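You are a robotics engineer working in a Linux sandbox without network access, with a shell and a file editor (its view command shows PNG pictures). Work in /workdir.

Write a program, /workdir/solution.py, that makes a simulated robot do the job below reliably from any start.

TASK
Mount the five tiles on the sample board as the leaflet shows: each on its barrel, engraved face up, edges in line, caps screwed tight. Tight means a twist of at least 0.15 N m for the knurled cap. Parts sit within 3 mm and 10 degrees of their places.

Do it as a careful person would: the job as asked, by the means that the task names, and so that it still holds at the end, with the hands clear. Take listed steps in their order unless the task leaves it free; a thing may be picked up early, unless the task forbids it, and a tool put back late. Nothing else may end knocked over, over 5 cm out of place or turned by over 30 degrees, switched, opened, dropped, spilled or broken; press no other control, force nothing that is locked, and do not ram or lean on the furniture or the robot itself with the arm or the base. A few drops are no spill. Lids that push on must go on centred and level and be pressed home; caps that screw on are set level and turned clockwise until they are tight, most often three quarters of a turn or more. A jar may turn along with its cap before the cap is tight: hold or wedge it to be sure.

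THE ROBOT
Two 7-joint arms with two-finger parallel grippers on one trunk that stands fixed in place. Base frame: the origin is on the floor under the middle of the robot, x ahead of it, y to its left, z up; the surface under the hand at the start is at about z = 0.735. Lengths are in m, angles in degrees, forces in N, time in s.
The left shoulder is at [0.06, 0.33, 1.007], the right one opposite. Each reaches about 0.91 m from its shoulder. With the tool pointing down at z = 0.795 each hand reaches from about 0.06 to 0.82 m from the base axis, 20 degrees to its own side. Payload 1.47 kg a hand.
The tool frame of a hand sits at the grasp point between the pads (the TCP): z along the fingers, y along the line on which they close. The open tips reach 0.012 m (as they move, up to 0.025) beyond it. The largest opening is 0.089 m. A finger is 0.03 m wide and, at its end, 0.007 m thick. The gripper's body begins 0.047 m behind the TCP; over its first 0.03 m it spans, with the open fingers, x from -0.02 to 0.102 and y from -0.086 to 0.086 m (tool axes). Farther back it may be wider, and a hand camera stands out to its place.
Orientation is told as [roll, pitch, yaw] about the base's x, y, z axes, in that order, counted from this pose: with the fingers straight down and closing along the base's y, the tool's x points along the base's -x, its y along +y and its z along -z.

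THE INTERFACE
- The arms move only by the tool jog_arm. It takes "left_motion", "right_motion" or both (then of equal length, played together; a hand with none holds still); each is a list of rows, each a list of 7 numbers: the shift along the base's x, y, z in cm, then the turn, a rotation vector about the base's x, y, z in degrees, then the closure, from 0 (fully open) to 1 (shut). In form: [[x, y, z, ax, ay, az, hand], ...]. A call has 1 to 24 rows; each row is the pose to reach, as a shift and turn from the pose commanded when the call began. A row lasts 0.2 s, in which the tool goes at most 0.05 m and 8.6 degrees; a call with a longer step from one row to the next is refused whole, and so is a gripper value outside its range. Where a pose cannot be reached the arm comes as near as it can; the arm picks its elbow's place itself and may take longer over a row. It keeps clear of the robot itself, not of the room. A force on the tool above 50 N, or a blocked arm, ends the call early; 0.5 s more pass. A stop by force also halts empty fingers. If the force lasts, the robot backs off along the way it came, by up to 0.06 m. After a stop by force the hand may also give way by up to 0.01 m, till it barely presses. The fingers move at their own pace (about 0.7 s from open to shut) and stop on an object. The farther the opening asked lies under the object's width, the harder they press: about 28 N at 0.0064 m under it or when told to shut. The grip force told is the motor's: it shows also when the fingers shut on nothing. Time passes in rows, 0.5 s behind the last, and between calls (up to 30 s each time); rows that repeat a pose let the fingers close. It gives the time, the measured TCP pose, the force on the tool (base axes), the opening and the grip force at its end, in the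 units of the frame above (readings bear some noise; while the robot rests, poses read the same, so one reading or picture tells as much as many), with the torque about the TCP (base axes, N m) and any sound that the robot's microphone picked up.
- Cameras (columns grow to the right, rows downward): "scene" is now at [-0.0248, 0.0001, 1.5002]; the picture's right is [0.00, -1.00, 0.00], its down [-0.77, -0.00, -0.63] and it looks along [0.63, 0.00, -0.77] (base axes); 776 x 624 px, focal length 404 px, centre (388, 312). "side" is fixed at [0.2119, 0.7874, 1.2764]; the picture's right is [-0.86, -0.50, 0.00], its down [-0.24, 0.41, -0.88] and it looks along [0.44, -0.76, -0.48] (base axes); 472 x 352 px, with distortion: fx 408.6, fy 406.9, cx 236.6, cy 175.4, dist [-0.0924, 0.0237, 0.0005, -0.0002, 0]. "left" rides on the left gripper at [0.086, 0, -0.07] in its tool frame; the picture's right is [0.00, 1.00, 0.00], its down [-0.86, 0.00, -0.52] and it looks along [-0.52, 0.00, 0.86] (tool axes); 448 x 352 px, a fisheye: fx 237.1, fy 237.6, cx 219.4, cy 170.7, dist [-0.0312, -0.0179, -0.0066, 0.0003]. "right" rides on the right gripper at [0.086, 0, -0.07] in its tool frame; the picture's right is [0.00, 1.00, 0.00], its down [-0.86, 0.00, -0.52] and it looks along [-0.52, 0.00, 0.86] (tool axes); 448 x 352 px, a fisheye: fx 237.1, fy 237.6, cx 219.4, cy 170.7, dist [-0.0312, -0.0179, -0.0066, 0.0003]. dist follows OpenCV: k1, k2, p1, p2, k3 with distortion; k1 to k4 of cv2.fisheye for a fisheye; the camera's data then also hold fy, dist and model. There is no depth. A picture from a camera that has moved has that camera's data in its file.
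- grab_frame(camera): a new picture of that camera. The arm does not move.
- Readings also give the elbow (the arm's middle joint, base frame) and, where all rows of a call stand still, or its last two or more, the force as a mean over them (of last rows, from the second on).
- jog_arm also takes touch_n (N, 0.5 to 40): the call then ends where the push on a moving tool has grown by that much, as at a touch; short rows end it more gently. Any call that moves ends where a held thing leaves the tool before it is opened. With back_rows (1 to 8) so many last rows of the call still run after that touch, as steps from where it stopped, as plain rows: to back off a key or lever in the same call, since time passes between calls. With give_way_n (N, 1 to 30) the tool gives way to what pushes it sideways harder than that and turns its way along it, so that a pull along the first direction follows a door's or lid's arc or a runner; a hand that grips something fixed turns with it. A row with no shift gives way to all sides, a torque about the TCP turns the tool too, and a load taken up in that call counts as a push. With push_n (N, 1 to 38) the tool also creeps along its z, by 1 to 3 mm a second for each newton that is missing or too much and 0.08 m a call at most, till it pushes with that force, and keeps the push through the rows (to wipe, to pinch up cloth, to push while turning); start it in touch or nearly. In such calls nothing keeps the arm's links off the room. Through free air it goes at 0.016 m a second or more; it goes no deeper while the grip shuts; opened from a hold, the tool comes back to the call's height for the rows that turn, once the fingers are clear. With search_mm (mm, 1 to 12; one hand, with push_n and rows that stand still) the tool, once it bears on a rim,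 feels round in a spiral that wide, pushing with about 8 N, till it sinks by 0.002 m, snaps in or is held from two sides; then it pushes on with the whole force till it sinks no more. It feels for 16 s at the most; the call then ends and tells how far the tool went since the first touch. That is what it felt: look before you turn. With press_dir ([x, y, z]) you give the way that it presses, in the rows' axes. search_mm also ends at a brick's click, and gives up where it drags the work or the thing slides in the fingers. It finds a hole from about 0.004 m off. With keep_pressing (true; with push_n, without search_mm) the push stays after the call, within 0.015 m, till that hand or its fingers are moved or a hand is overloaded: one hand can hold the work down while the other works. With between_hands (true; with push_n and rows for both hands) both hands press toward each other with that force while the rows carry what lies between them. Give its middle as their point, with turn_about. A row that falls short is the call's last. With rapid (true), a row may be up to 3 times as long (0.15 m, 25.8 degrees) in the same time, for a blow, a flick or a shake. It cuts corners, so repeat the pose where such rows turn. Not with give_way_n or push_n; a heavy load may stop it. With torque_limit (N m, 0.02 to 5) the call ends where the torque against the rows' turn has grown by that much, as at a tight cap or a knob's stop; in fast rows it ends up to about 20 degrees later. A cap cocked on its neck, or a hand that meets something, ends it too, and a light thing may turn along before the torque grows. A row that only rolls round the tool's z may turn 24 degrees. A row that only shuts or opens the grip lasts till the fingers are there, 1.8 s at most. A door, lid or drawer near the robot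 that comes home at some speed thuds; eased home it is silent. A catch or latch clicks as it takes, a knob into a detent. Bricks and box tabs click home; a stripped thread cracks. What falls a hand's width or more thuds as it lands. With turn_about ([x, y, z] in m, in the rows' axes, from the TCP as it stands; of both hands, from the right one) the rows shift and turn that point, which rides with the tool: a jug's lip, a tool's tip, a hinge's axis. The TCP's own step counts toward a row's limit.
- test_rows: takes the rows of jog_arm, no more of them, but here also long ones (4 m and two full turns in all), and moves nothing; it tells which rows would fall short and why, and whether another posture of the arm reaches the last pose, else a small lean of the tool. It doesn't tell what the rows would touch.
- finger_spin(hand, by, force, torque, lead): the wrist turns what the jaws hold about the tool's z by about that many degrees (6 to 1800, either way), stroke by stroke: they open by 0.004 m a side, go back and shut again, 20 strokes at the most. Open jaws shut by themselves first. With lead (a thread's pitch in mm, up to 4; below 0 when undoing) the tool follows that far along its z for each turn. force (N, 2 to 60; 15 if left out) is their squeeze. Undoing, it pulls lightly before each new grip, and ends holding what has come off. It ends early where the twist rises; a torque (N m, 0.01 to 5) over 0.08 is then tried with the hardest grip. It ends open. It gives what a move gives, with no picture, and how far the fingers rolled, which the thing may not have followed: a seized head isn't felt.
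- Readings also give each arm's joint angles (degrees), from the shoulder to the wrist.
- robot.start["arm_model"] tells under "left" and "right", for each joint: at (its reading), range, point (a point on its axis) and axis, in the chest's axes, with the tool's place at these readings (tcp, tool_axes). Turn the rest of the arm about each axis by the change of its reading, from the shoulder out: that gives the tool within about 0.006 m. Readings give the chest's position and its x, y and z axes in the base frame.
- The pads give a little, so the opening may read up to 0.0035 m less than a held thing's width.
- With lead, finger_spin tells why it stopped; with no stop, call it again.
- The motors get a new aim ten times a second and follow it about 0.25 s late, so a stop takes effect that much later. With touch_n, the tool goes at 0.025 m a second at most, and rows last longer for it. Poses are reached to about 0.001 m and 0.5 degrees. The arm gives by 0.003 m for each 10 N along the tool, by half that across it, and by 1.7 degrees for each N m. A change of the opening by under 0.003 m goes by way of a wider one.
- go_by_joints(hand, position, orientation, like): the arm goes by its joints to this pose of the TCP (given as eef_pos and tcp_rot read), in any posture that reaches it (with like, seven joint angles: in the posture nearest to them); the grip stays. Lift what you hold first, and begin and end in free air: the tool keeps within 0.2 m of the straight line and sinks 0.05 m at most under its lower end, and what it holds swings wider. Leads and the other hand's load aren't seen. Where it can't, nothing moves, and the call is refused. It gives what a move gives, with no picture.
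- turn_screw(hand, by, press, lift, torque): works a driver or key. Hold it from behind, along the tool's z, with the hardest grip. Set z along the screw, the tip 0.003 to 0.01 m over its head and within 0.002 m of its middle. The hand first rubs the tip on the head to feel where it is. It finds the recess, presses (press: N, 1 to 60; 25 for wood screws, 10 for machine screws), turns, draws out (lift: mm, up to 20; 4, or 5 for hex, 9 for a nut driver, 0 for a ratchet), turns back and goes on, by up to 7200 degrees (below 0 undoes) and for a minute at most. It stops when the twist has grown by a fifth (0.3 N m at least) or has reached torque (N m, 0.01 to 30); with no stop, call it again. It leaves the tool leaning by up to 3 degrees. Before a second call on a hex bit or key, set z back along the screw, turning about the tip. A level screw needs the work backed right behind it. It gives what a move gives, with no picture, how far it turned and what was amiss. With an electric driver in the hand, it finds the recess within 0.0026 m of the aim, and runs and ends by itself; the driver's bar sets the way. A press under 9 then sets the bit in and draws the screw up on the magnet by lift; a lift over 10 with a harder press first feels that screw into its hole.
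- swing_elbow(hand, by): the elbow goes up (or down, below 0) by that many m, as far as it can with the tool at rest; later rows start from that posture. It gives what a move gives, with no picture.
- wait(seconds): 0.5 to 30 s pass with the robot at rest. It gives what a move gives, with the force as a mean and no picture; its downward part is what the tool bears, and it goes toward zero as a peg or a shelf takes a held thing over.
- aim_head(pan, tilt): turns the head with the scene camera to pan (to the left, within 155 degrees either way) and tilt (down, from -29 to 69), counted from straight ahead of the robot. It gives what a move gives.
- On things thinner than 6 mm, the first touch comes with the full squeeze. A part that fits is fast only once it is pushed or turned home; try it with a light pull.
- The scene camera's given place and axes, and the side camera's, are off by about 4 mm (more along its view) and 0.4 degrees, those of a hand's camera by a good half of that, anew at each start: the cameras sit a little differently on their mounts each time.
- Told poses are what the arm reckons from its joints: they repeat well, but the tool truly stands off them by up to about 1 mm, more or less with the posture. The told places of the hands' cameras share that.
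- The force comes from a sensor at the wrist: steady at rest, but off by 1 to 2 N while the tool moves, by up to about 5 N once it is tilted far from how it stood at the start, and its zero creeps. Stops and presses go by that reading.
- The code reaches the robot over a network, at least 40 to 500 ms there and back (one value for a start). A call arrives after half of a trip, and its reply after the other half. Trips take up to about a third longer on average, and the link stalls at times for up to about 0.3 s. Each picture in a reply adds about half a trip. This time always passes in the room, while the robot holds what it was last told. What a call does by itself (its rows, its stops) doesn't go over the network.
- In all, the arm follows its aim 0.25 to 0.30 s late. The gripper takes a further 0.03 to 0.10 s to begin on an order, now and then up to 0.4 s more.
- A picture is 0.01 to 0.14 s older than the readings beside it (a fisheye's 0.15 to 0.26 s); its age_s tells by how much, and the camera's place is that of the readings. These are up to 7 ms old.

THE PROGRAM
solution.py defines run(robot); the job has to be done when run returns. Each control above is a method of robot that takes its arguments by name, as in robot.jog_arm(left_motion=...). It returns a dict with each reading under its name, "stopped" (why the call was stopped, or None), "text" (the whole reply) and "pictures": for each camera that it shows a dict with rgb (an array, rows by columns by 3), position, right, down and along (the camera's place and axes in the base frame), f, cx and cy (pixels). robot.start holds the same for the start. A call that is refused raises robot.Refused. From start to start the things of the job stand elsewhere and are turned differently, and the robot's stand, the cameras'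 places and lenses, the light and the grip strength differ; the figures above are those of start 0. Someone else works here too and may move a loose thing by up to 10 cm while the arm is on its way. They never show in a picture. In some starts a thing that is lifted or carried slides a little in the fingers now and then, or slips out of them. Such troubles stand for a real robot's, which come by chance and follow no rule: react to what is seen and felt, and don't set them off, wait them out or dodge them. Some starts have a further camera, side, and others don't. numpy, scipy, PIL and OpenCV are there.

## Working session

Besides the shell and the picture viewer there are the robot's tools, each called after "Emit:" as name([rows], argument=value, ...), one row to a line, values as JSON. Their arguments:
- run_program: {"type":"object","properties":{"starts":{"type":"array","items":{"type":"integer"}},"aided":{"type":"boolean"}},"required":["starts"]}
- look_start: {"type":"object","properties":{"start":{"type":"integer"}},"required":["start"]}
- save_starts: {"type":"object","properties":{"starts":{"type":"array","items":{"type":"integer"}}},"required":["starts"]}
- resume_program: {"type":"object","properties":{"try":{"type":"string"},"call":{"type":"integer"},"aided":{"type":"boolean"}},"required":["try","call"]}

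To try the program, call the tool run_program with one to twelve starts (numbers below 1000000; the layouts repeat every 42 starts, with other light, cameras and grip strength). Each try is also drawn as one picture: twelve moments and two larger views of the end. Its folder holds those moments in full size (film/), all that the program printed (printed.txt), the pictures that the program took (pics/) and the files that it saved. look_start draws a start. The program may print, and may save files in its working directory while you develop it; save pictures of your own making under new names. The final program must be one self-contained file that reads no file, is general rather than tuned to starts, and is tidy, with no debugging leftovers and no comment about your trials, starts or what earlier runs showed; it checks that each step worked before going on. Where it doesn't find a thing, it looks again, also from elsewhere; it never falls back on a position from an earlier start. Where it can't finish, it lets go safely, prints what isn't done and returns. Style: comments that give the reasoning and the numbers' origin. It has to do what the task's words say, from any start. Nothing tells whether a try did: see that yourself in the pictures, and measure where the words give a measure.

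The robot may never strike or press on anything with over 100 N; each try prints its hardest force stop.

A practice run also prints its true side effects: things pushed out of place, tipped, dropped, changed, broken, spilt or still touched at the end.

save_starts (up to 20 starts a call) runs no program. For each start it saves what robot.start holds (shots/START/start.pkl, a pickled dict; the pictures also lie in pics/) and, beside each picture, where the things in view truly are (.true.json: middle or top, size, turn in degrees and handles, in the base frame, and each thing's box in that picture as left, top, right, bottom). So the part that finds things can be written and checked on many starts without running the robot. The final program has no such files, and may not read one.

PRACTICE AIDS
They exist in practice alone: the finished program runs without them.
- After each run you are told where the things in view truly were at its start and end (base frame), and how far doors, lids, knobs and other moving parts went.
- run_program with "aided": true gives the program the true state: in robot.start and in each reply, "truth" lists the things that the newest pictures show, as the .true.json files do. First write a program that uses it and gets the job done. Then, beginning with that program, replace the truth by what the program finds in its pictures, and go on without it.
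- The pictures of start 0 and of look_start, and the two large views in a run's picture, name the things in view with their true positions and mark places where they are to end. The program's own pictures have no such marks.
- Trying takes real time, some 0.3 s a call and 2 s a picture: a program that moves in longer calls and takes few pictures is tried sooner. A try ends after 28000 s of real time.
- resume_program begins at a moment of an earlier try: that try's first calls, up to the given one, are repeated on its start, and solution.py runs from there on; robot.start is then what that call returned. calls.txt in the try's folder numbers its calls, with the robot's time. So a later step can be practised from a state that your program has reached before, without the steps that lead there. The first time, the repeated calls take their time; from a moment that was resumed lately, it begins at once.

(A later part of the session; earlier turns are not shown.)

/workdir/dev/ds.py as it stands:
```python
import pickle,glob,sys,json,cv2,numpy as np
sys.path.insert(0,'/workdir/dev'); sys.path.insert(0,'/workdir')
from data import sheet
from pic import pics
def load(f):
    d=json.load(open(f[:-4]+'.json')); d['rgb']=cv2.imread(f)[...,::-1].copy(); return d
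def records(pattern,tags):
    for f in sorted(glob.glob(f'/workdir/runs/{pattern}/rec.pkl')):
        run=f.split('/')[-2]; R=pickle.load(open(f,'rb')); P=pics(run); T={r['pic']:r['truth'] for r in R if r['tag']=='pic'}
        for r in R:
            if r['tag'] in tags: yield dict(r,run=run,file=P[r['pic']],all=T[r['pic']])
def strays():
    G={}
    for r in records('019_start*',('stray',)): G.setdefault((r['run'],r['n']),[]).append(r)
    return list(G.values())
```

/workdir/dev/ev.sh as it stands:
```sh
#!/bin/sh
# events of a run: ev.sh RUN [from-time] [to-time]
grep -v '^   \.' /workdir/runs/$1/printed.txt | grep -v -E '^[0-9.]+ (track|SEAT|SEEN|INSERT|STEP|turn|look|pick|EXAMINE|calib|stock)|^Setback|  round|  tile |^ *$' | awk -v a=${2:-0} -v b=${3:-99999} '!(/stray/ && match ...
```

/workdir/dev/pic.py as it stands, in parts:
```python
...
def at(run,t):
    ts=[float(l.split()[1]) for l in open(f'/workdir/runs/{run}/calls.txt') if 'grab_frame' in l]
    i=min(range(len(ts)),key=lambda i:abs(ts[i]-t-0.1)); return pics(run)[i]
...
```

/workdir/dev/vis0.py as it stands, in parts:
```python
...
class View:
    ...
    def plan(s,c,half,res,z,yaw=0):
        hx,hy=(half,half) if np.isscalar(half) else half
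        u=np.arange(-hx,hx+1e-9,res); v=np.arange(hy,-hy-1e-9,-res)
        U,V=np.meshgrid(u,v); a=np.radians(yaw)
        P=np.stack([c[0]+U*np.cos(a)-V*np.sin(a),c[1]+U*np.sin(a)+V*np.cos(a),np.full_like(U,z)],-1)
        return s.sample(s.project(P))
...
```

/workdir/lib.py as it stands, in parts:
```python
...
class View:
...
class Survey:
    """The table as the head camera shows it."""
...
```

```bash
cd /workdir; grep -E '^(   \. )?(63[0-9]|64[0-9]|65[0-9]|67[0-9]|68[0-9])\.' runs/023_start141/printed.txt | cut -c1-200 | head -60; echo; grep -E '^(   \. )?(58[5-9]|59[0-9]|60[0-9]|61[0-9])\.' runs/023_start138/printed.txt | cut -c1-200 | head -50; ls runs/023_start141/film
```

```text
   . 634.1 r jog 11 {} [0.4582 -0.0132 0.8650] h32 l12.3 w0.0887 F [-0.1, 0.1, -0.6] Mz -0.01 J7 17.3 
   . 635.7 r jog 4 {} [0.5217 -0.1164 0.8650] h32 l11.7 w0.0887 F [-0.2, -0.2, -0.7] Mz -0.01 J7 -2.2 
   . 637.3 r jog 3 {} [0.5110 -0.0508 0.8650] h31 l12.3 w0.0887 F [-0.2, 0.0, -0.4] Mz -0.01 J7 11.0 
637.3 EXAMINE beige [0.5423 -0.0324] 3
637.3   tile beige [0.48 -0.01 37.55] agree 1.000 252 raised 1.428 lines 0.002 marks 0.007
637.3 GRASP right beige [0.4772 -0.0133] 0.735 [-0.0000 -0.0000 -1.0000] swing 0.349 lean -22 width 0.054 gap 0.020
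   . 639.6 r jog 6 {} [0.4796 -0.0117 0.8408] h38 l-22.0 w0.0679 F [0.0, -0.9, -0.4] Mz -0.02 J7 11.6 
   . 643.4 r jog 16 {'touch_n': 4} [0.4794 -0.0117 0.7628] h38 l-22.0 w0.0679 F [0.3, -0.8, -0.2] Mz -0.02 J7 12.7 
   . 645.2 r jog 1 {} [0.4795 -0.0116 0.7630] h38 l-22.0 w0.0539 F [0.2, -0.8, -0.1] Mz -0.03 J7 12.7 
   . 646.2 r jog 2 {} [0.4782 -0.0120 0.8355] h38 l-22.1 w0.0539 F [-0.2, -0.6, -1.2] Mz 0.0 J7 11.3 
   . 650.2 r jog 15 {} [0.5027 0.0182 0.8364] h38 l80.0 w0.0539 F [-0.7, 0.7, -1.2] Mz -0.2 J7 39.5 
   . 651.5 r jog 3 {} [0.5038 0.0181 0.7930] h38 l80.0 w0.0539 F [-0.7, 0.9, -1.1] Mz -0.22 J7 38.5 
   . 653.7 r jog 11 {'touch_n': 5} [0.5032 0.0182 0.7749] h38 l80.0 w0.0539 F [-3.6, -0.4, 4.1] Mz -0.33 J7 39.4 stopped in row 8 (right hand): the force on the tool changed by as much as was asked; t
653.7 put down beige [0.5250 0.0350] lean 80 above 21.316
653.7 SETBACK something lies on the spot
   . 654.7 r jog 2 {} [0.5029 0.0179 0.8362] h38 l80.0 w0.0539 F [-1.0, 0.8, -1.3] Mz -0.24 J7 38.2 
   . 656.4 r jog 4 {} [0.5054 0.1208 0.8358] h45 l80.2 w0.0539 F [-0.7, 0.9, -1.2] Mz -0.23 J7 37.3 
   . 657.6 r jog 3 {} [0.5056 0.1203 0.7931] h46 l80.1 w0.0539 F [-0.6, 1.0, -1.3] Mz -0.23 J7 36.5 
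   . 659.6 r jog 11 {'touch_n': 5} [0.5053 0.1206 0.7752] h46 l80.0 w0.0539 F [-0.5, 0.8, -1.3] Mz -0.2 J7 35.9 stopped in row 7 (right hand): the force on the tool changed by as much as was asked; th
659.6 put down beige [0.5250 0.1400] lean 80 above 21.616
659.6 SETBACK something lies on the spot
   . 671.6 r jog 11 {'touch_n': 5} [0.5887 -0.1543 0.7749] h18 l79.8 w0.0539 F [-1.4, 0.2, 1.8] Mz -0.15 J7 43.0 stopped in row 7 (right hand): the force on the tool changed by as much as was asked; t
671.6 put down beige [0.6150 -0.1450] lean 80 above 21.316
671.6 SETBACK something lies on the spot
   . 672.6 r jog 2 {} [0.5877 -0.1540 0.8355] h18 l79.8 w0.0539 F [-1.3, 0.7, -1.5] Mz -0.2 J7 42.5 
   . 674.3 r jog 5 {} [0.4817 -0.2971 0.8360] h4 l80.1 w0.0539 F [-1.1, 0.5, -1.6] Mz -0.12 J7 73.9 
   . 675.5 r jog 3 {} [0.4823 -0.2969 0.7937] h4 l80.2 w0.0539 F [-1.1, 0.5, -1.2] Mz -0.13 J7 80.0 
   . 678.2 r jog 11 {'touch_n': 5} [0.4821 -0.2972 0.7630] h4 l80.1 w0.0539 F [-0.7, 0.2, -0.3] Mz -0.1 J7 77.1 stopped in row 11 (right hand): the force on the tool changed by as much as was asked; t
678.2 put down beige [0.5100 -0.2950] lean 80 above 9.416
   . 679.3 r jog 1 {} [0.4821 -0.2972 0.7630] h4 l80.1 w0.0660 F [-1.0, 0.5, -1.2] Mz -0.11 J7 77.1 
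   . 680.3 r jog 2 {} [0.4816 -0.2969 0.8361] h4 l80.1 w0.0660 F [-1.2, 0.6, -1.3] Mz -0.14 J7 81.1 
   . 681.6 r jog 3 {} [0.4133 -0.3009 0.9155] h4 l80.1 w0.0660 F [-1.2, 0.7, -1.4] Mz -0.16 J7 117.5 
   . 682.8 r jog 3 {} [0.4135 -0.3009 0.9154] h4 l80.1 w0.0660 F [-1.1, 0.5, -1.1] Mz -0.13 J7 117.4 
   . 683.6 r jog 1 {} [0.4136 -0.3009 0.9165] h4 l80.0 w0.0660 F [-1.2, 0.7, -1.2] Mz -0.16 J7 117.4 
   . 684.9 r jog 3 {} [0.4136 -0.3009 0.9165] h4 l80.1 w0.0660 F [-1.2, 0.5, -1.2] Mz -0.14 J7 117.4 
   . 685.7 r jog 1 {} [0.4136 -0.3009 0.9165] h4 l80.1 w0.0660 F [-1.2, 0.6, -1.1] Mz -0.15 J7 117.4 
   . 687.0 r jog 3 {} [0.4136 -0.3009 0.9165] h4 l80.1 w0.0660 F [-1.2, 0.6, -1.1] Mz -0.15 J7 117.4 
687.0 SETBACK the right arm fell short
   . 687.8 r jog 2 {} [0.4136 -0.3009 0.9165] h4 l80.1 w0.0660 F [-1.2, 0.7, -1.2] Mz -0.16 J7 117.4 
   . 689.0 r jog 3 {} [0.4136 -0.3009 0.9165] h4 l80.1 w0.0660 F [-1.1, 0.8, -1.3] Mz -0.17 J7 117.4 

   . 585.3 l jog 3 {} [0.5035 0.2653 0.8639] h-8 l11.9 w0.0889 F [-0.5, 0.5, -1.7] Mz -0.02 J7 -1.0 
585.3 EXAMINE red [0.5394 0.2600] 3
585.3   tile red [0.54 0.25 51.32] agree 0.821 252 raised -0.497 lines 0.002 marks 0.012
585.3 GRASP left red [0.5401 0.2463] 0.735 [-0.0000 -0.0000 -1.0000] swing 1.212 lean -22 width 0.054 gap 0.018
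   . 587.4 l jog 6 {} [0.5436 0.2463 0.8407] h-9 l-21.7 w0.0679 F [0.0, -0.6, 0.4] Mz -0.05 J7 5.7 
   . 591.1 l jog 16 {'touch_n': 4} [0.5429 0.2454 0.7624] h-9 l-21.8 w0.0679 F [0.2, -0.7, 0.6] Mz -0.05 J7 7.9 
   . 592.6 l jog 1 {} [0.5430 0.2455 0.7626] h-9 l-21.8 w0.0539 F [0.0, -0.8, 0.5] Mz -0.06 J7 7.9 
   . 593.8 l jog 2 {} [0.5429 0.2457 0.8364] h-9 l-22.0 w0.0539 F [0.2, -0.9, 0.4] Mz -0.06 J7 6.4 
   . 597.4 l jog 15 {} [0.6171 0.3919 0.8363] h6 l80.0 w0.0539 F [-1.7, 1.5, -3.5] Mz -0.23 J7 16.5 
   . 598.6 l jog 3 {} [0.6178 0.3944 0.8114] h7 l80.3 w0.0539 F [-2.2, 1.0, -3.2] Mz -0.2 J7 16.8 stopped in row 3 (left hand): the arm was blocked (hand on something outside); the commanded pose is n
   . 600.5 l jog 15 {'touch_n': 5} [0.6172 0.3969 0.8235] h7 l80.6 w0.0539 F [-1.4, 2.0, -3.8] Mz -0.3 J7 16.5 stopped in row 3 (left hand): the arm was blocked (hand on something outside); the comman
600.5 put down red [0.6450 0.3950] lean 80 above 69.916
600.5 SETBACK something lies on the spot
   . 601.2 l jog 1 {} [0.6170 0.3965 0.8356] h7 l80.5 w0.0539 F [-1.7, 1.7, -3.6] Mz -0.27 J7 16.3 
   . 602.9 l jog 5 {} [0.5277 0.2914 0.8359] h-5 l80.1 w0.0539 F [-1.7, 1.5, -3.1] Mz -0.17 J7 51.6 
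   . 604.0 l jog 3 {} [0.5275 0.2916 0.7940] h-5 l80.1 w0.0539 F [-2.1, 2.1, -3.0] Mz -0.26 J7 55.5 
   . 605.2 l jog 11 {'touch_n': 5} [0.5277 0.2938 0.7940] h-4 l80.5 w0.0539 F [-1.5, 1.4, -3.6] Mz -0.15 J7 55.1 stopped in row 3 (left hand): the arm was blocked (hand on something outside); the comm
605.2 put down red [0.5550 0.2900] lean 80 above 40.416
605.2 SETBACK something lies on the spot
   . 606.0 l jog 1 {} [0.5273 0.2937 0.8348] h-5 l80.4 w0.0539 F [-2.3, 1.4, -3.2] Mz -0.16 J7 56.0 
   . 607.3 l jog 4 {} [0.4674 0.3630 0.8357] h5 l80.0 w0.0539 F [-1.6, 1.1, -3.2] Mz -0.16 J7 78.7 
   . 608.5 l jog 3 {} [0.4673 0.3627 0.7920] h5 l80.0 w0.0539 F [-1.9, 1.1, -3.7] Mz -0.17 J7 80.3 
   . 610.1 l jog 11 {'touch_n': 5} [0.4677 0.3632 0.7826] h5 l79.1 w0.0539 F [-1.8, 1.4, -0.6] Mz -0.19 J7 79.9 stopped in row 5 (left hand): the force on the tool changed by as much as was asked; the
610.1 put down red [0.4950 0.3650] lean 80 above 29.016
610.1 SETBACK something lies on the spot
   . 611.1 l jog 2 {} [0.4674 0.3624 0.8360] h5 l80.0 w0.0539 F [-1.9, 1.6, -3.2] Mz -0.24 J7 81.9 
   . 612.3 l jog 4 {} [0.4094 0.3887 0.8360] h10 l79.9 w0.0539 F [-1.5, 1.3, -3.4] Mz -0.22 J7 90.4 
   . 613.5 l jog 3 {} [0.4094 0.3887 0.8359] h10 l79.9 w0.0539 F [-1.5, 1.5, -3.5] Mz -0.25 J7 90.3 
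   . 614.2 l jog 2 {} [0.4094 0.3887 0.8359] h10 l79.9 w0.0539 F [-1.8, 1.1, -3.4] Mz -0.2 J7 90.3 
   . 615.4 l jog 3 {} [0.4094 0.3887 0.8359] h10 l79.9 w0.0539 F [-1.6, 1.4, -3.4] Mz -0.23 J7 90.3 
   . 616.2 l jog 2 {} [0.4094 0.3887 0.8359] h10 l79.9 w0.0539 F [-1.4, 1.3, -3.2] Mz -0.21 J7 90.3 
   . 617.4 l jog 3 {} [0.4094 0.3887 0.8359] h10 l79.9 w0.0539 F [-1.5, 1.4, -3.5] Mz -0.23 J7 90.3 
617.4 SETBACK the left arm fell short
   . 618.1 l jog 2 {} [0.4094 0.3887 0.8359] h10 l79.9 w0.0539 F [-1.6, 1.3, -3.6] Mz -0.21 J7 90.3 
   . 619.3 l jog 3 {} [0.4094 0.3887 0.8359] h10 l79.9 w0.0539 F [-1.8, 1.4, -3.6] Mz -0.23 J7 90.3 
00_0s.png
01_31s.png
02_69s.png
03_98s.png
04_142s.png
05_199s.png
06_276s.png
07_362s.png
08_498s.png
09_557s.png
10_654s.png
11_707s.png
```

View /workdir/runs/023_start141/film/10_654s.png

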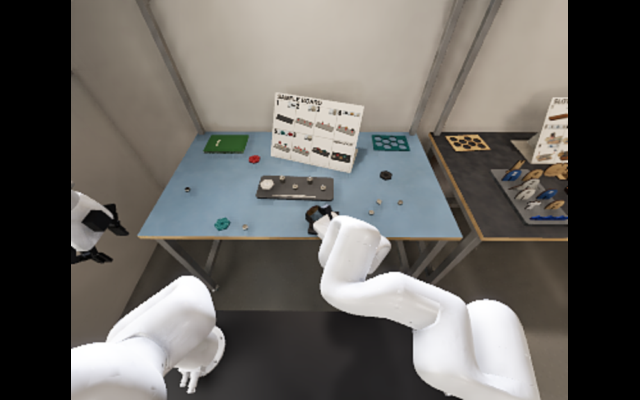

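```bash
cd /workdir; grep -h -E 'put down .* lean (80|70)' runs/*/printed.txt | awk '{print $(NF-2), $NF}' | sort | awk '{a[$1]=a[$1]" "sprintf("%.0f",$2)} END{for(k in a) print k, a[k]}'; grep -l -E 'put down .* lean 80' runs/*/printed.txt; grep -h -A0 'blocked' runs/02[0-3]*/printed.txt | cut -c1-170 | head -20
```

```text
70  0 0 1 1 1 1 1 1 2 2 18 2 3 3 4 4 4 4 4 4 5 8 9 9
80  10 21 21 21 22 29 40 70 9
runs/022_start137/printed.txt
runs/023_start138/printed.txt
runs/023_start141/printed.txt
   . 785.3 l jog 11 {'touch_n': 5} [0.5266 0.3352 0.7755] h0 l70.4 w0.0212 F [0.3, 0.1, -0.9] Mz -0.01 J7 11.9 stopped in row 11 (left hand): the arm was blocked (hand on
--
   . 598.6 l jog 3 {} [0.6178 0.3944 0.8114] h7 l80.3 w0.0539 F [-2.2, 1.0, -3.2] Mz -0.2 J7 16.8 stopped in row 3 (left hand): the arm was blocked (hand on something out
   . 600.5 l jog 15 {'touch_n': 5} [0.6172 0.3969 0.8235] h7 l80.6 w0.0539 F [-1.4, 2.0, -3.8] Mz -0.3 J7 16.5 stopped in row 3 (left hand): the arm was blocked (hand on 
--
   . 605.2 l jog 11 {'touch_n': 5} [0.5277 0.2938 0.7940] h-4 l80.5 w0.0539 F [-1.5, 1.4, -3.6] Mz -0.15 J7 55.1 stopped in row 3 (left hand): the arm was blocked (hand o
```

```bash
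cd /workdir; ls runs/023_start138; grep -n -E ' (59[0-9]|60[0-9])\.[0-9]' runs/023_start138/calls.txt | cut -c1-200 | head -20; python3 - <<'E'
import pickle,numpy as np
s=pickle.load(open('shots/0/start.pkl','rb'))
m=s['arm_model']['left']
for k,v in m.items(): print(k, v if not isinstance(v,list) else '\n'.join(map(str,v)))
E
```

```text
calls.txt
film
film.png
pics
printed.txt
rec.pkl
solution.py
418:418 591.1 s jog_arm
419:419 592.6 s jog_arm
420:420 593.8 s jog_arm
421:421 597.4 s jog_arm
422:422 598.6 s jog_arm
423:423 600.5 s jog_arm
424:424 601.2 s jog_arm
425:425 602.9 s jog_arm
426:426 604.0 s jog_arm
427:427 605.2 s jog_arm
428:428 606.0 s jog_arm
429:429 607.3 s jog_arm
430:430 608.5 s jog_arm
at 60.84
-21.5
-21.92
119.13
-7.97
80.99
-138.45
range [-175.0, 175.0]
[-116.0, 118.0]
[-175.0, 175.0]
[-3.0, 181.0]
[-175.0, 175.0]
[-95.0, 178.0]
[-175.0, 175.0]
point [0.06, 0.33, 0.0]
[0.06, 0.33, 0.0]
[0.0077, 0.4238, 0.2726]
[0.0469, 0.3937, 0.2905]
[0.3161, 0.1694, 0.3129]
[0.3161, 0.1694, 0.3129]
[0.373, 0.119, 0.2159]
axis [0.0, 0.0, -1.0]
[0.8733, 0.4873, 0.0]
[0.1786, -0.32, -0.9304]
[0.6408, 0.7554, -0.1368]
[-0.7391, 0.6553, 0.1559]
[0.6634, 0.7483, 0.0002]
[-0.0006, 0.0003, 1.0]
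slides False
False
False
False
False
False
False
tcp 0.3731
0.1189
0.0661
tool_axes [-1.0, 0.0001, -0.0006]
[0.0001, 1.0, -0.0003]
[0.0006, -0.0003, -1.0]
```

```bash
cd /workdir; ls dev; for r in 126 129 131 133 140; do echo == $r; sh dev/ev.sh 023_start$r | tail -12; done
```

```text
crop.py
data.py
dropexp.py
ds.py
e1.py
e2.py
e3.py
e4.py
e5.py
e6.py
e7.py
ed.py
ev.sh
fix.pkl
held.py
holes.pkl
hook.py
hook0.py
lib0.py
lib1.py
mkhook.py
mont.py
pic.py
t1.py
t2.py
t3.py
t4.py
t5.py
t6.py
t7.py
t8.py
t9.py
truth40.pkl
u1.py
u2.py
u3.py
u4.py
u5.py
u6.py
u7.py
vis0.py
w1.py
w2.py
w3.py
w4.py
w5.py
w6.py
wb.pkl
== 126
1173.1 put down cap [0.5550 -0.1600] lean 0 above 1.942
1389.0   stray cap score 0.422 [0.7208 0.1504 0.7572] [178.21 90.00 51.99]
1389.0 GRASP left cap [0.7208 0.1504] 0.747 [0.9995 -0.0313 -0.0000] swing 13.413 lean 0 width 0.022 gap 0.001
1397.2 SETBACK the fingers did not close on the cap
1591.2   stray cap score 0.431 [0.7214 0.1491 0.7619] [177.63 90.00 41.30]
1591.2 GRASP right cap [0.7214 0.1491] 0.752 [0.9991 -0.0413 -0.0000] swing -38.290 lean 36 width 0.022 gap 0.001
1604.1   touch above 23.930
1604.1 SETBACK the fingers met something beside the cap
1807.5   stray cap score 0.428 [0.7213 0.0153 0.7570] [-0.55 90.00 55.79]
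1823.5 DRAG cap [0.7213 0.0153] 0.747 [1.0000 -0.0096 0.0000] way [0.0500 0.0000] touched False 2.565
Giving up: no cap is to be found
Not done: cap on the teal tile's stud
== 129
767.0 GRASP left cap [0.5472 0.3350] 0.738 [0.9996 0.0285 -0.0000] swing 1.042 lean -10 width 0.022 gap 0.031
785.3 put down cap [0.5550 0.3350] lean 70 above 17.863
785.3 SETBACK something lies on the spot
793.2 put down cap [0.5100 0.3950] lean 70 above 2.163
804.4 SETBACK the left arm fell short
812.8 SETBACK the left arm fell short
821.2 SETBACK the left arm fell short
829.7 SETBACK the left arm fell short
836.9 SETBACK the left arm fell short
844.1 SETBACK the left arm fell short
851.4 SETBACK the left arm fell short
Not done: cap on the white tile's stud, cap on the beige tile's stud, cap on the black tile's stud, cap on the red tile's stud, cap on the teal tile's stud
== 131
339.6   stray tall barrel score 0.642 [0.5497 0.0478 0.7620] [315.33 90.00 45.34]
339.6 GRASP left tall barrel [0.5497 0.0478] 0.752 [0.7112 -0.7030 0.0000] swing -14.710 lean -10 width 0.024 gap 0.009
355.5 put down tall barrel [0.4650 0.0500] lean 70 above 9.384
359.3 SETBACK it found no way there; nothing moved
369.1 SETBACK the left arm fell short
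376.9 SETBACK the left arm fell short
384.9 SETBACK the left arm fell short
392.7 SETBACK the left arm fell short
399.4 SETBACK the left arm fell short
406.0 SETBACK the left arm fell short
412.7 SETBACK the left arm fell short
Not done: tall barrel on the teal tile's stud, white on the white tile's stud, beige on the beige tile's stud, black on the black tile's stud, red on the red tile's stud, teal
== 133
1227.3   stray cap score 0.561 [0.4089 0.0792 0.7462] [242.99 90.00 96.41]
1227.3 GRASP left cap [0.4089 0.0792] 0.736 [-0.4542 -0.8909 0.0000] swing -81.307 lean -10 width 0.022 gap 0.035
1249.1 put down cap [0.4050 0.0800] lean 70 above 0.363
1258.7 SETBACK the left arm fell short
1266.9 SETBACK the left arm fell short
1275.3 SETBACK the left arm fell short
1283.6 SETBACK the left arm fell short
1291.9 SETBACK the left arm fell short
1299.0 SETBACK the left arm fell short
1306.2 SETBACK the left arm fell short
1313.4 SETBACK the left arm fell short
Not done: cap on the red tile's stud, cap on the teal tile's stud
== 140
101.4   stray short barrel score 0.608 [0.4801 0.1700 0.7456] [159.13 90.00 27.14]
101.4 GRASP left short barrel [0.4801 0.1700] 0.736 [0.9344 -0.3563 0.0000] swing -0.022 lean -10 width 0.024 gap 0.016
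117.5 put down short barrel [0.4800 0.1700] lean 70 above 0.876
128.7 SETBACK the left arm fell short
135.7 SETBACK the left arm fell short
142.7 SETBACK the left arm fell short
149.7 SETBACK the left arm fell short
156.8 SETBACK the left arm fell short
162.8 SETBACK the left arm fell short
168.8 SETBACK the left arm fell short
175.0 SETBACK the left arm fell short
Not done: short barrel on the white tile's stud, short barrel on the beige tile's stud, short barrel on the black tile's stud, tall barrel on the red tile's stud, tall barrel 
```

```bash
cd /workdir; sh dev/ev.sh 023_start126 | sed -n 1,200p | tail -45; grep -E 'SEEN red|STEP \(cap' runs/023_start126/printed.txt | cut -c1-150; ls runs/023_start126/film
```

```text
475.9 SETBACK the black has slipped out of the fingers
492.3   stray black score 0.737 [0.6924 -0.1198 0.7394] [-25.03 0.00 65.21]
492.3 GRASP right black [0.6924 -0.1198] 0.735 [0.0000 0.0000 1.0000] swing 81.796 lean 0 width 0.054 gap 0.007
511.1 put down black [0.6450 -0.1750] lean 0 above 2.081
562.7 put down red [0.7500 0.3350] lean 6 above 1.533
575.7 DROPPED red t 0.177 (((0.748, 0.329, 0.739), 0))
575.7 SETBACK the red has slipped out of the fingers
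686.4 DROPPED cap t 0.154 (((0.579, -0.095, 0.746), 90))
686.4 SETBACK the cap has slipped out of the fingers
728.5   stray cap score 0.420 [0.5800 -0.0941 0.7478] [6.73 90.00 114.13]
728.5 GRASP right cap [0.5800 -0.0941] 0.738 [-0.9931 -0.1172 -0.0000] swing -17.672 lean 0 width 0.022 gap 0.008
745.4 put down cap [0.5250 -0.1000] lean 0 above 5.236
754.3   stray cap score 0.514 [0.5212 -0.0992 0.7475] [286.37 90.00 25.63]
754.3 GRASP right cap [0.5212 -0.0992] 0.738 [-0.2818 0.9595 -0.0000] swing 79.783 lean -10 width 0.022 gap 0.036
772.6 put down cap [0.5250 -0.1000] lean 70 above 1.368
788.3 GRASP right cap [0.5156 -0.1034] 0.735 [-0.0000 -0.0000 -1.0000] swing -6.442 lean -10 width 0.022 gap 0.020
804.1 put down cap [0.5100 -0.1000] lean 70 above 4.868
818.4   stray cap score 0.508 [0.5020 -0.1033 0.7478] [29.79 90.00 45.58]
818.4 GRASP right cap [0.5020 -0.1033] 0.738 [0.8678 0.4969 0.0000] swing 2.645 lean -10 width 0.022 gap 0.024
834.5 put down cap [0.5100 -0.1000] lean 70 above 1.967
892.9 DROPPED cap t 1 (((0.525, 0.077, 0.742), 180))
892.9 SETBACK the cap has slipped out of the fingers
909.0 GRASP left cap [0.5253 0.0776] 0.735 [-0.0000 -0.0000 -1.0000] swing 8.482 lean -10 width 0.022 gap 0.014
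925.2 put down cap [0.5250 0.0800] lean 70 above 4.468
941.8   stray cap score 0.559 [0.5192 0.0877 0.7468] [149.41 90.00 20.98]
941.8 GRASP left cap [0.5192 0.0877] 0.737 [0.8609 -0.5088 -0.0000] swing -2.770 lean -10 width 0.022 gap 0.021
958.7 put down cap [0.5250 0.0950] lean 70 above 0.267
1005.0 BOARD SHIFT [-0.0166 0.0364 -1.1185]
1007.1 SETBACK the board has moved
1013.8 put down cap [0.5100 -0.1150] lean 0 above 1.642
1075.8 put down cap [0.5400 -0.1600] lean 0 above 1.842
1093.9 DROPPED cap t 0.920 (((0.674, 0.120, 0.760), 90))
1093.9 SETBACK the cap has slipped out of the fingers
1173.1 put down cap [0.5550 -0.1600] lean 0 above 1.942
1389.0   stray cap score 0.422 [0.7208 0.1504 0.7572] [178.21 90.00 51.99]
1389.0 GRASP left cap [0.7208 0.1504] 0.747 [0.9995 -0.0313 -0.0000] swing 13.413 lean 0 width 0.022 gap 0.001
1397.2 SETBACK the fingers did not close on the cap
1591.2   stray cap score 0.431 [0.7214 0.1491 0.7619] [177.63 90.00 41.30]
1591.2 GRASP right cap [0.7214 0.1491] 0.752 [0.9991 -0.0413 -0.0000] swing -38.290 lean 36 width 0.022 gap 0.001
1604.1   touch above 23.930
1604.1 SETBACK the fingers met something beside the cap
1807.5   stray cap score 0.428 [0.7213 0.0153 0.7570] [-0.55 90.00 55.79]
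1823.5 DRAG cap [0.7213 0.0153] 0.747 [1.0000 -0.0096 0.0000] way [0.0500 0.0000] touched False 2.565
Giving up: no cap is to be found
Not done: cap on the teal tile's stud
654.2 SEEN red red 0.820 [-0.75 0.00 0.00 0.00 0.00 -1.50]
676.0 STEP (cap, white)
695.0 STEP (cap, white)
878.7 STEP (cap, beige)
900.9 STEP (cap, beige)
994.3 STEP (cap, black)
1020.1 STEP (cap, black)
1054.1 STEP (cap, red)
1104.2 STEP (cap, red)
1203.1 SEEN red red 0.831 [0.00 0.00 0.00 0.00 0.00 -1.50]
1203.1 STEP (cap, teal)
1403.8 STEP (cap, teal)
1613.4 STEP (cap, teal)
00_0s.png
01_70s.png
02_153s.png
03_273s.png
04_480s.png
05_629s.png
06_769s.png
07_1020s.png
08_1341s.png
09_1614s.png
10_1886s.png
11_2037s.png
```

```bash
cd /workdir; cat dev/pic.py; cat dev/w6.py | head -60; python3 - <<'E'
import pickle,numpy as np,sys
sys.path.insert(0,'.')
import lib
from lib import *
for s in range(0,40,4):
    st=pickle.load(open(f'shots/{s}/start.pkl','rb'))
    sv=Survey(View(st['pictures']['scene']))
    xs=sv.plan.xy[sv.table]
    print(s, xs.min(0), xs.max(0))
E
```

```text
import glob,sys
def pics(run): return sorted([f for f in glob.glob(f'/workdir/runs/{run}/pics/*.png') if not f.split('/')[-1].startswith('000_')],key=lambda f:int(f.split('/')[-1].split('_')[0]))
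def at(run,t):
    ts=[float(l.split()[1]) for l in open(f'/workdir/runs/{run}/calls.txt') if 'grab_frame' in l]
    i=min(range(len(ts)),key=lambda i:abs(ts[i]-t-0.1)); return pics(run)[i]
if __name__=='__main__': print(*[at(sys.argv[1],float(t)) for t in sys.argv[2:]])
from ds import *
D=pickle.load(open('holes.pkl','rb'))
def old(b): return np.ptp(b[:11].mean(1))
def med(b): return np.ptp(np.median(b[:11],1))
def signed(b):
    m=b.mean(1); return np.median(b[11:17])-m[:7].min()
def dark(b): return np.quantile(b[10:17],0.3)-np.quantile(b[:7],0.15)
for f in (old,med,signed,dark):
    print(f.__name__)
    for lab in ('cap','capinv','short barrel'):
        v=[max([f(b) for b,u in o['S'] if u[:17].all()],default=np.nan) for o in D if o['label']==lab]
        print('   ',lab,len(v),np.round(np.nanpercentile(v,[0,2,10,50,90,98,100]),2))
val=lambda o:max([old(b) for b,u in o['S'] if u[:11].all()],default=0)
sel=sorted([o for o in D if o['label']=='cap'],key=lambda o:-val(o))[:10]+[o for o in D if o['label']=='capinv'][:10]+sorted([o for o in D if o['label']=='short barrel'],key=val)[:10]
print([(o['run'][4:],round(val(o),2),round(o['r']*1e3,1)) for o in sel])
sheet([cv2.resize(np.vstack(o['im'][-2:]),None,fx=1.7,fy=1.7) for o in sel],10)
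0 [ 0.422 -0.532] [1.104 0.704]
4 [ 0.434 -0.598] [1.136 0.666]
8 [ 0.43  -0.506] [1.112 0.73 ]
12 [ 0.284 -0.5  ] [0.974 0.758]
16 [ 0.334 -0.502] [1.034 0.742]
20 [ 0.426 -0.638] [1.108 0.6  ]
24 [ 0.432 -0.554] [1.122 0.696]
28 [ 0.412 -0.582] [1.08  0.648]
32 [ 0.426 -0.592] [1.106 0.652]
36 [ 0.324 -0.586] [1.008 0.648]
```

```bash
cd /workdir; grep -E '^(11[0-4][0-9]|13[0-9][0-9])\.' runs/023_start126/printed.txt | grep -E 'EXAMINE|stray' | head -20; cat dev/data.py | head -30; python3 - <<'E'
import sys,cv2
sys.path.insert(0,'dev')
from pic import at
import numpy as np
ts=[float(l.split()[1]) for l in open('runs/023_start126/calls.txt') if 'grab_frame' in l]
sel=[t for t in ts if 1104<t<1135][:9]
print(sel)
ims=[cv2.imread(at('023_start126',t-0.1)) for t in sel]
ims=[cv2.resize(i,(448,352)) for i in ims]
while len(ims)%3: ims.append(np.zeros_like(ims[0]))
cv2.imwrite('v/m.png',np.vstack([np.hstack(ims[i:i+3]) for i in range(0,len(ims),3)]))
E
```

```text
1111.3 EXAMINE cap [0.6594 -0.0455] 3
1111.3   stray cap score 0.335 [0.6814 -0.0037 0.7929] [235.26 90.00 9.16]
1124.3 EXAMINE cap [0.6600 0.0795] 3
1124.3   stray cap score 0.355 [0.6708 0.0339 0.7929] [115.81 90.00 7.77]
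1137.7 EXAMINE cap [0.5400 -0.1596] 3
1137.7   stray cap score 0.283 [0.5964 -0.0787 0.7624] [-5.78 90.00 74.39]
1149.6 EXAMINE cap [0.6606 0.2045] 3
1149.6   stray cap score 0.312 [0.6918 0.1626 0.7884] [-9.42 0.00 54.06]
1307.3 EXAMINE cap [0.5800 0.1500] 3
1307.3   stray cap score 0.384 [0.6162 0.0782 0.7629] [-1.18 90.00 36.51]
1319.4 EXAMINE cap [0.5800 0.0000] 3
1319.4   stray cap score 0.400 [0.6678 0.0044 0.7938] [68.68 90.00 40.00]
1327.1 EXAMINE cap [0.4300 -0.3000] 3
1327.1   stray cap score 0.354 [0.4250 -0.3173 0.7431] [360.51 90.00 55.26]
1337.3 EXAMINE cap [0.4300 0.6000] 3
1337.3   stray cap score 0.250 [0.5247 0.7035 0.7447] [151.77 90.00 -18.41]
1344.7 EXAMINE cap [0.5800 0.3000] 3
1344.7   stray cap score 0.301 [0.5981 0.2223 0.7570] [179.40 90.00 30.48]
1357.0 EXAMINE cap [0.4300 -0.4500] 3
1357.0   stray cap score 0.270 [0.4246 -0.4906 0.7430] [177.67 90.00 12.86]
import pickle,glob,numpy as np
def runs():
    for f in sorted(glob.glob('/workdir/runs/01[12]_start*/log.pkl'),key=lambda f:int(f.split('start')[1].split('/')[0])):
        T,log=pickle.load(open(f,'rb')); yield int(f.split('start')[1].split('/')[0]),T,log
def sheet(ims,cols,path='/workdir/v/m.png',rgb=True):
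    import cv2
    h=max(i.shape[0] for i in ims); w=max(i.shape[1] for i in ims)
    ims=[np.pad(np.clip(i if i.ndim==3 else np.dstack([i]*3),0,255).astype(np.uint8),((0,h-i.shape[0]+2),(0,w-i.shape[1]+2),(0,0))) for i in ims]
    while len(ims)%cols: ims.append(np.zeros_like(ims[0]))
    m=np.vstack([np.hstack(ims[i:i+cols]) for i in range(0,len(ims),cols)])
    cv2.imwrite(path,m[...,::-1] if rgb else m)
[1108.2, 1110.0, 1111.4, 1121.2, 1123.0, 1124.4, 1134.7]
```

View /workdir/v/m.png

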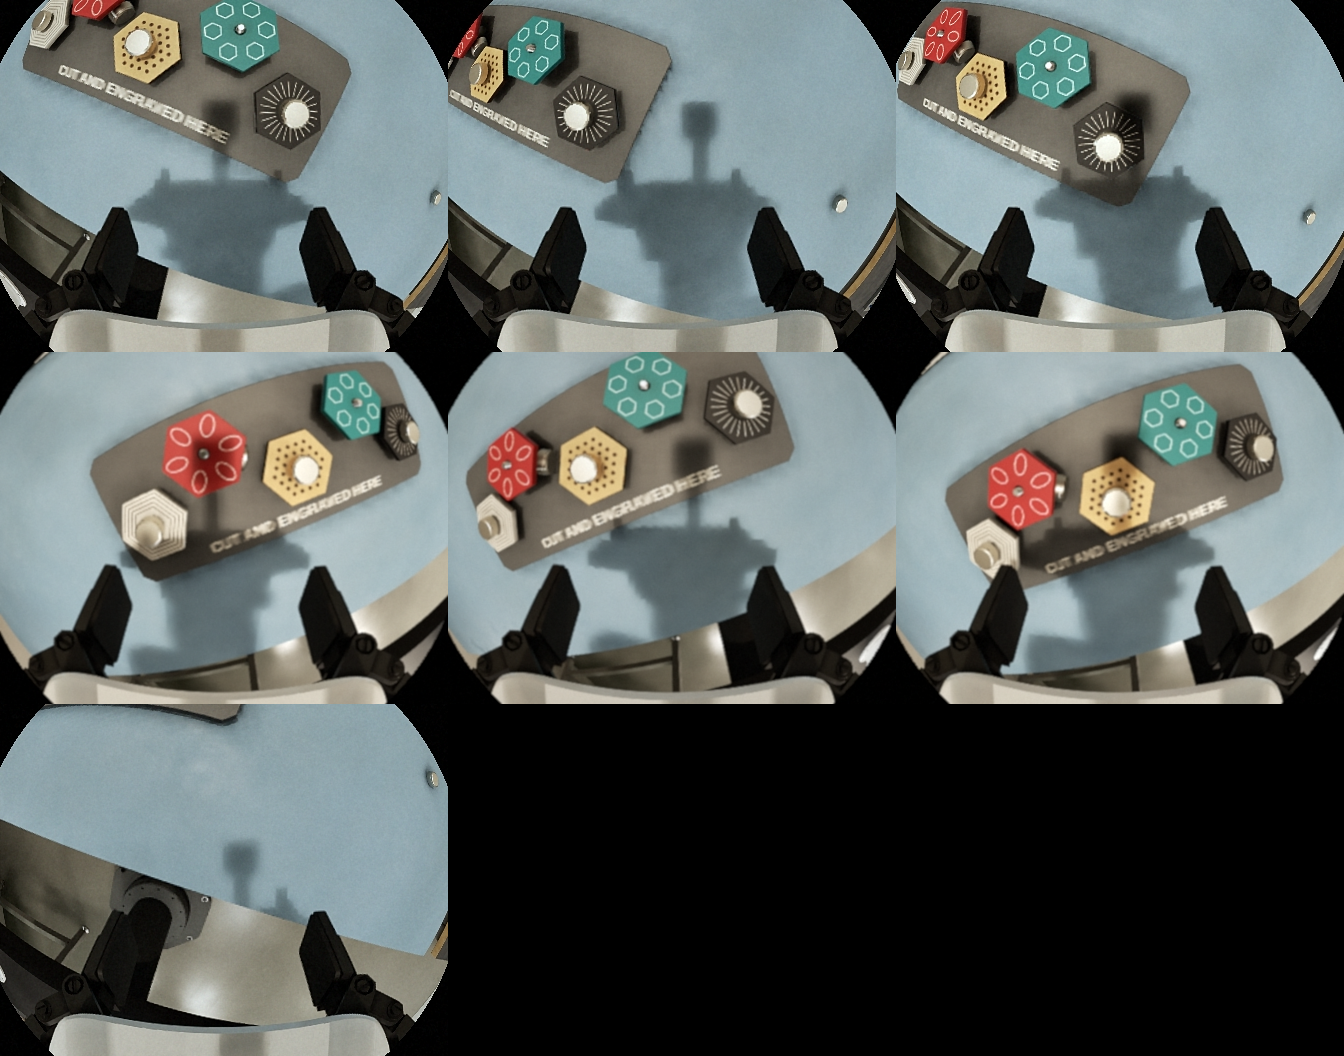

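```bash
cd /workdir/dev; for f in w1 w2 w3 w4 w5 u7 u6; do echo "== $f"; head -c 500 $f.py; echo; done; cat ds.py; cat ed.py
```

```text
== w1
from ds import *
for r in records('021_start*',('inspect',)):
    for k,xy,yaw,az in r['seen']:
        if np.linalg.norm(xy-r['centre'])>0.028: continue
        c=[t for t in r['all'] if np.linalg.norm(np.array(t['centre'][:2])-xy)<0.012]
        if not c: print('??',k,xy); continue
        t=c[0]; e=(xy-np.array(t['centre'][:2]))*1e3; h=np.radians(r['heading'])
        print(r['run'],r['pic'],k,'|',t['name'],'err along %.2f across %.2f'%(e@[np.cos(h),np.sin(h)],e@[-np.sin(h),np.cos(h)]),'h %.0
== w2
from ds import *
import lib
from lib import *
lib.dbg=lambda *a:None
rows=[]
for r in records('02[12]_start*',('inspect','examine')):
    P=pics(r['run']); n=2 if r['tag']=='inspect' else r['n']
    views=None
    for t in r['all']:
        if t['name'] in('white tile','beige tile') and abs(t['centre'][2]-0.739)<0.001 and t.get('tilt',0)<5 and abs(np.array(t['centre'][:2])-r['centre']).max()<0.1:
            views=views or [View(load(P[r['pic']-k]),r['fix']) for k in range(n)][::-1]
            
== w3
from ds import *
import lib
from lib import *
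for r in records('022_start106',('examine',)):
    if norm(r['centre']-(0.43,0.45))<0.01:
        P=pics(r['run']); views=[View(load(P[r['pic']-k]),r['fix']) for k in range(3)][::-1]
        xy=np.array([0.384,0.459]); z=TABLE+0.014
        for v in views:
            plan=Plan(v,xy,0.03,0.001,z); sc=np.max([plan.match(circle_outline(q))[0] for q in (0.0105,0.0119,0.013)],0)
            print(sc[25:36,25:36].max(),[contrast(v,xy,(0.006,0.007,0.008,0.
== w4
from ds import *
import re
rows=[]
for f in glob.glob('/workdir/runs/02[12]_start*/printed.txt'):
    R=pickle.load(open(f.replace('printed.txt','rec.pkl'),'rb')); pics_=[r for r in R if r['tag']=='pic' and r['truth']]
    for l in open(f):
        m=re.match(r'([\d.]+)   round \[(\S+) (\S+)\] (.*?) \[(.*?)\] lying (\S+) r (\S+) raised (\S+) rough (\S+)',l)
        if not m: continue
        t=float(m[1]); xy=np.array([float(m[2]),float(m[3])]); sc=max(map(float,m[5].split()))
        T=[x for r
== w5
from ds import *
import lib
from lib import *
lib.dbg=lambda *a:None
out=[]
def add(views,T,centre,run,pic,tag):
    for t in T:
        if t['name'] in('knurled cap','short barrel') and abs(t['centre'][2]-0.742)<0.0012 and (t['tilt']<4 or t['tilt']>176) and abs(np.array(t['centre'][:2])-centre).max()<0.09:
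            kind='cap' if 'cap' in t['name'] else 'short barrel'; V=views()
            xy=np.array(t['centre'][:2])
            try: fit=Fit(V,circle_outline(RIM[kind]),[*xy,0],TABLE+0.014,(
== u7
import sys,time; sys.path.insert(0,'/workdir/dev')
from ds import *
from lib import *
np.set_printoptions(precision=2,suppress=True,linewidth=200)
def seat_height(kind, stud):
    barrel = HEIGHT["short barrel" if stud in TILES[:3] else "tall barrel"]
    return BOARD_TOP + (barrel + 0.008 if kind == "cap" else barrel if kind in TILES else 0)
for f in sorted(glob.glob('runs/016_*/rec.pkl')):
    T=[r['truth'] for r in pickle.load(open(f,'rb')) if r['tag']=='pic'][-1]
    b=[t for t in T if 'boar
== u6
import sys,time; sys.path.insert(0,'/workdir/dev')
from ds import *
import lib
from lib import *
np.set_printoptions(precision=2,suppress=True,linewidth=200)
log=[]; lib.dbg=lambda *a: log.append(a)
def fingers(r):
    class A: pass
    a=A(); a.width=r['width']; a.position=r['tcp']; a.axes=r['axes']; return Arm.hide_fingers(a,View(load(r['file']),r['fix']))
def field(view):
    edges,power=edge_field(view.rgb,view.usable>0,1.0); crest=(power/(ndi.maximum_filter(power,5)+1e-9))**.5
    return np
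import pickle,glob,sys,json,cv2,numpy as np
sys.path.insert(0,'/workdir/dev'); sys.path.insert(0,'/workdir')
from data import sheet
from pic import pics
def load(f):
    d=json.load(open(f[:-4]+'.json')); d['rgb']=cv2.imread(f)[...,::-1].copy(); return d
def records(pattern,tags):
    for f in sorted(glob.glob(f'/workdir/runs/{pattern}/rec.pkl')):
        run=f.split('/')[-2]; R=pickle.load(open(f,'rb')); P=pics(run); T={r['pic']:r['truth'] for r in R if r['tag']=='pic'}
        for r in R:
            if r['tag'] in tags: yield dict(r,run=run,file=P[r['pic']],all=T[r['pic']])
def strays():
    G={}
    for r in records('019_start*',('stray',)): G.setdefault((r['run'],r['n']),[]).append(r)
    return list(G.values())
def sub(f,a,b,n=1):
    f='/workdir/src/'+f; s=open(f).read(); assert s.count(a)==n,(f,a,s.count(a)); open(f,'w').write(s.replace(a,b))
```

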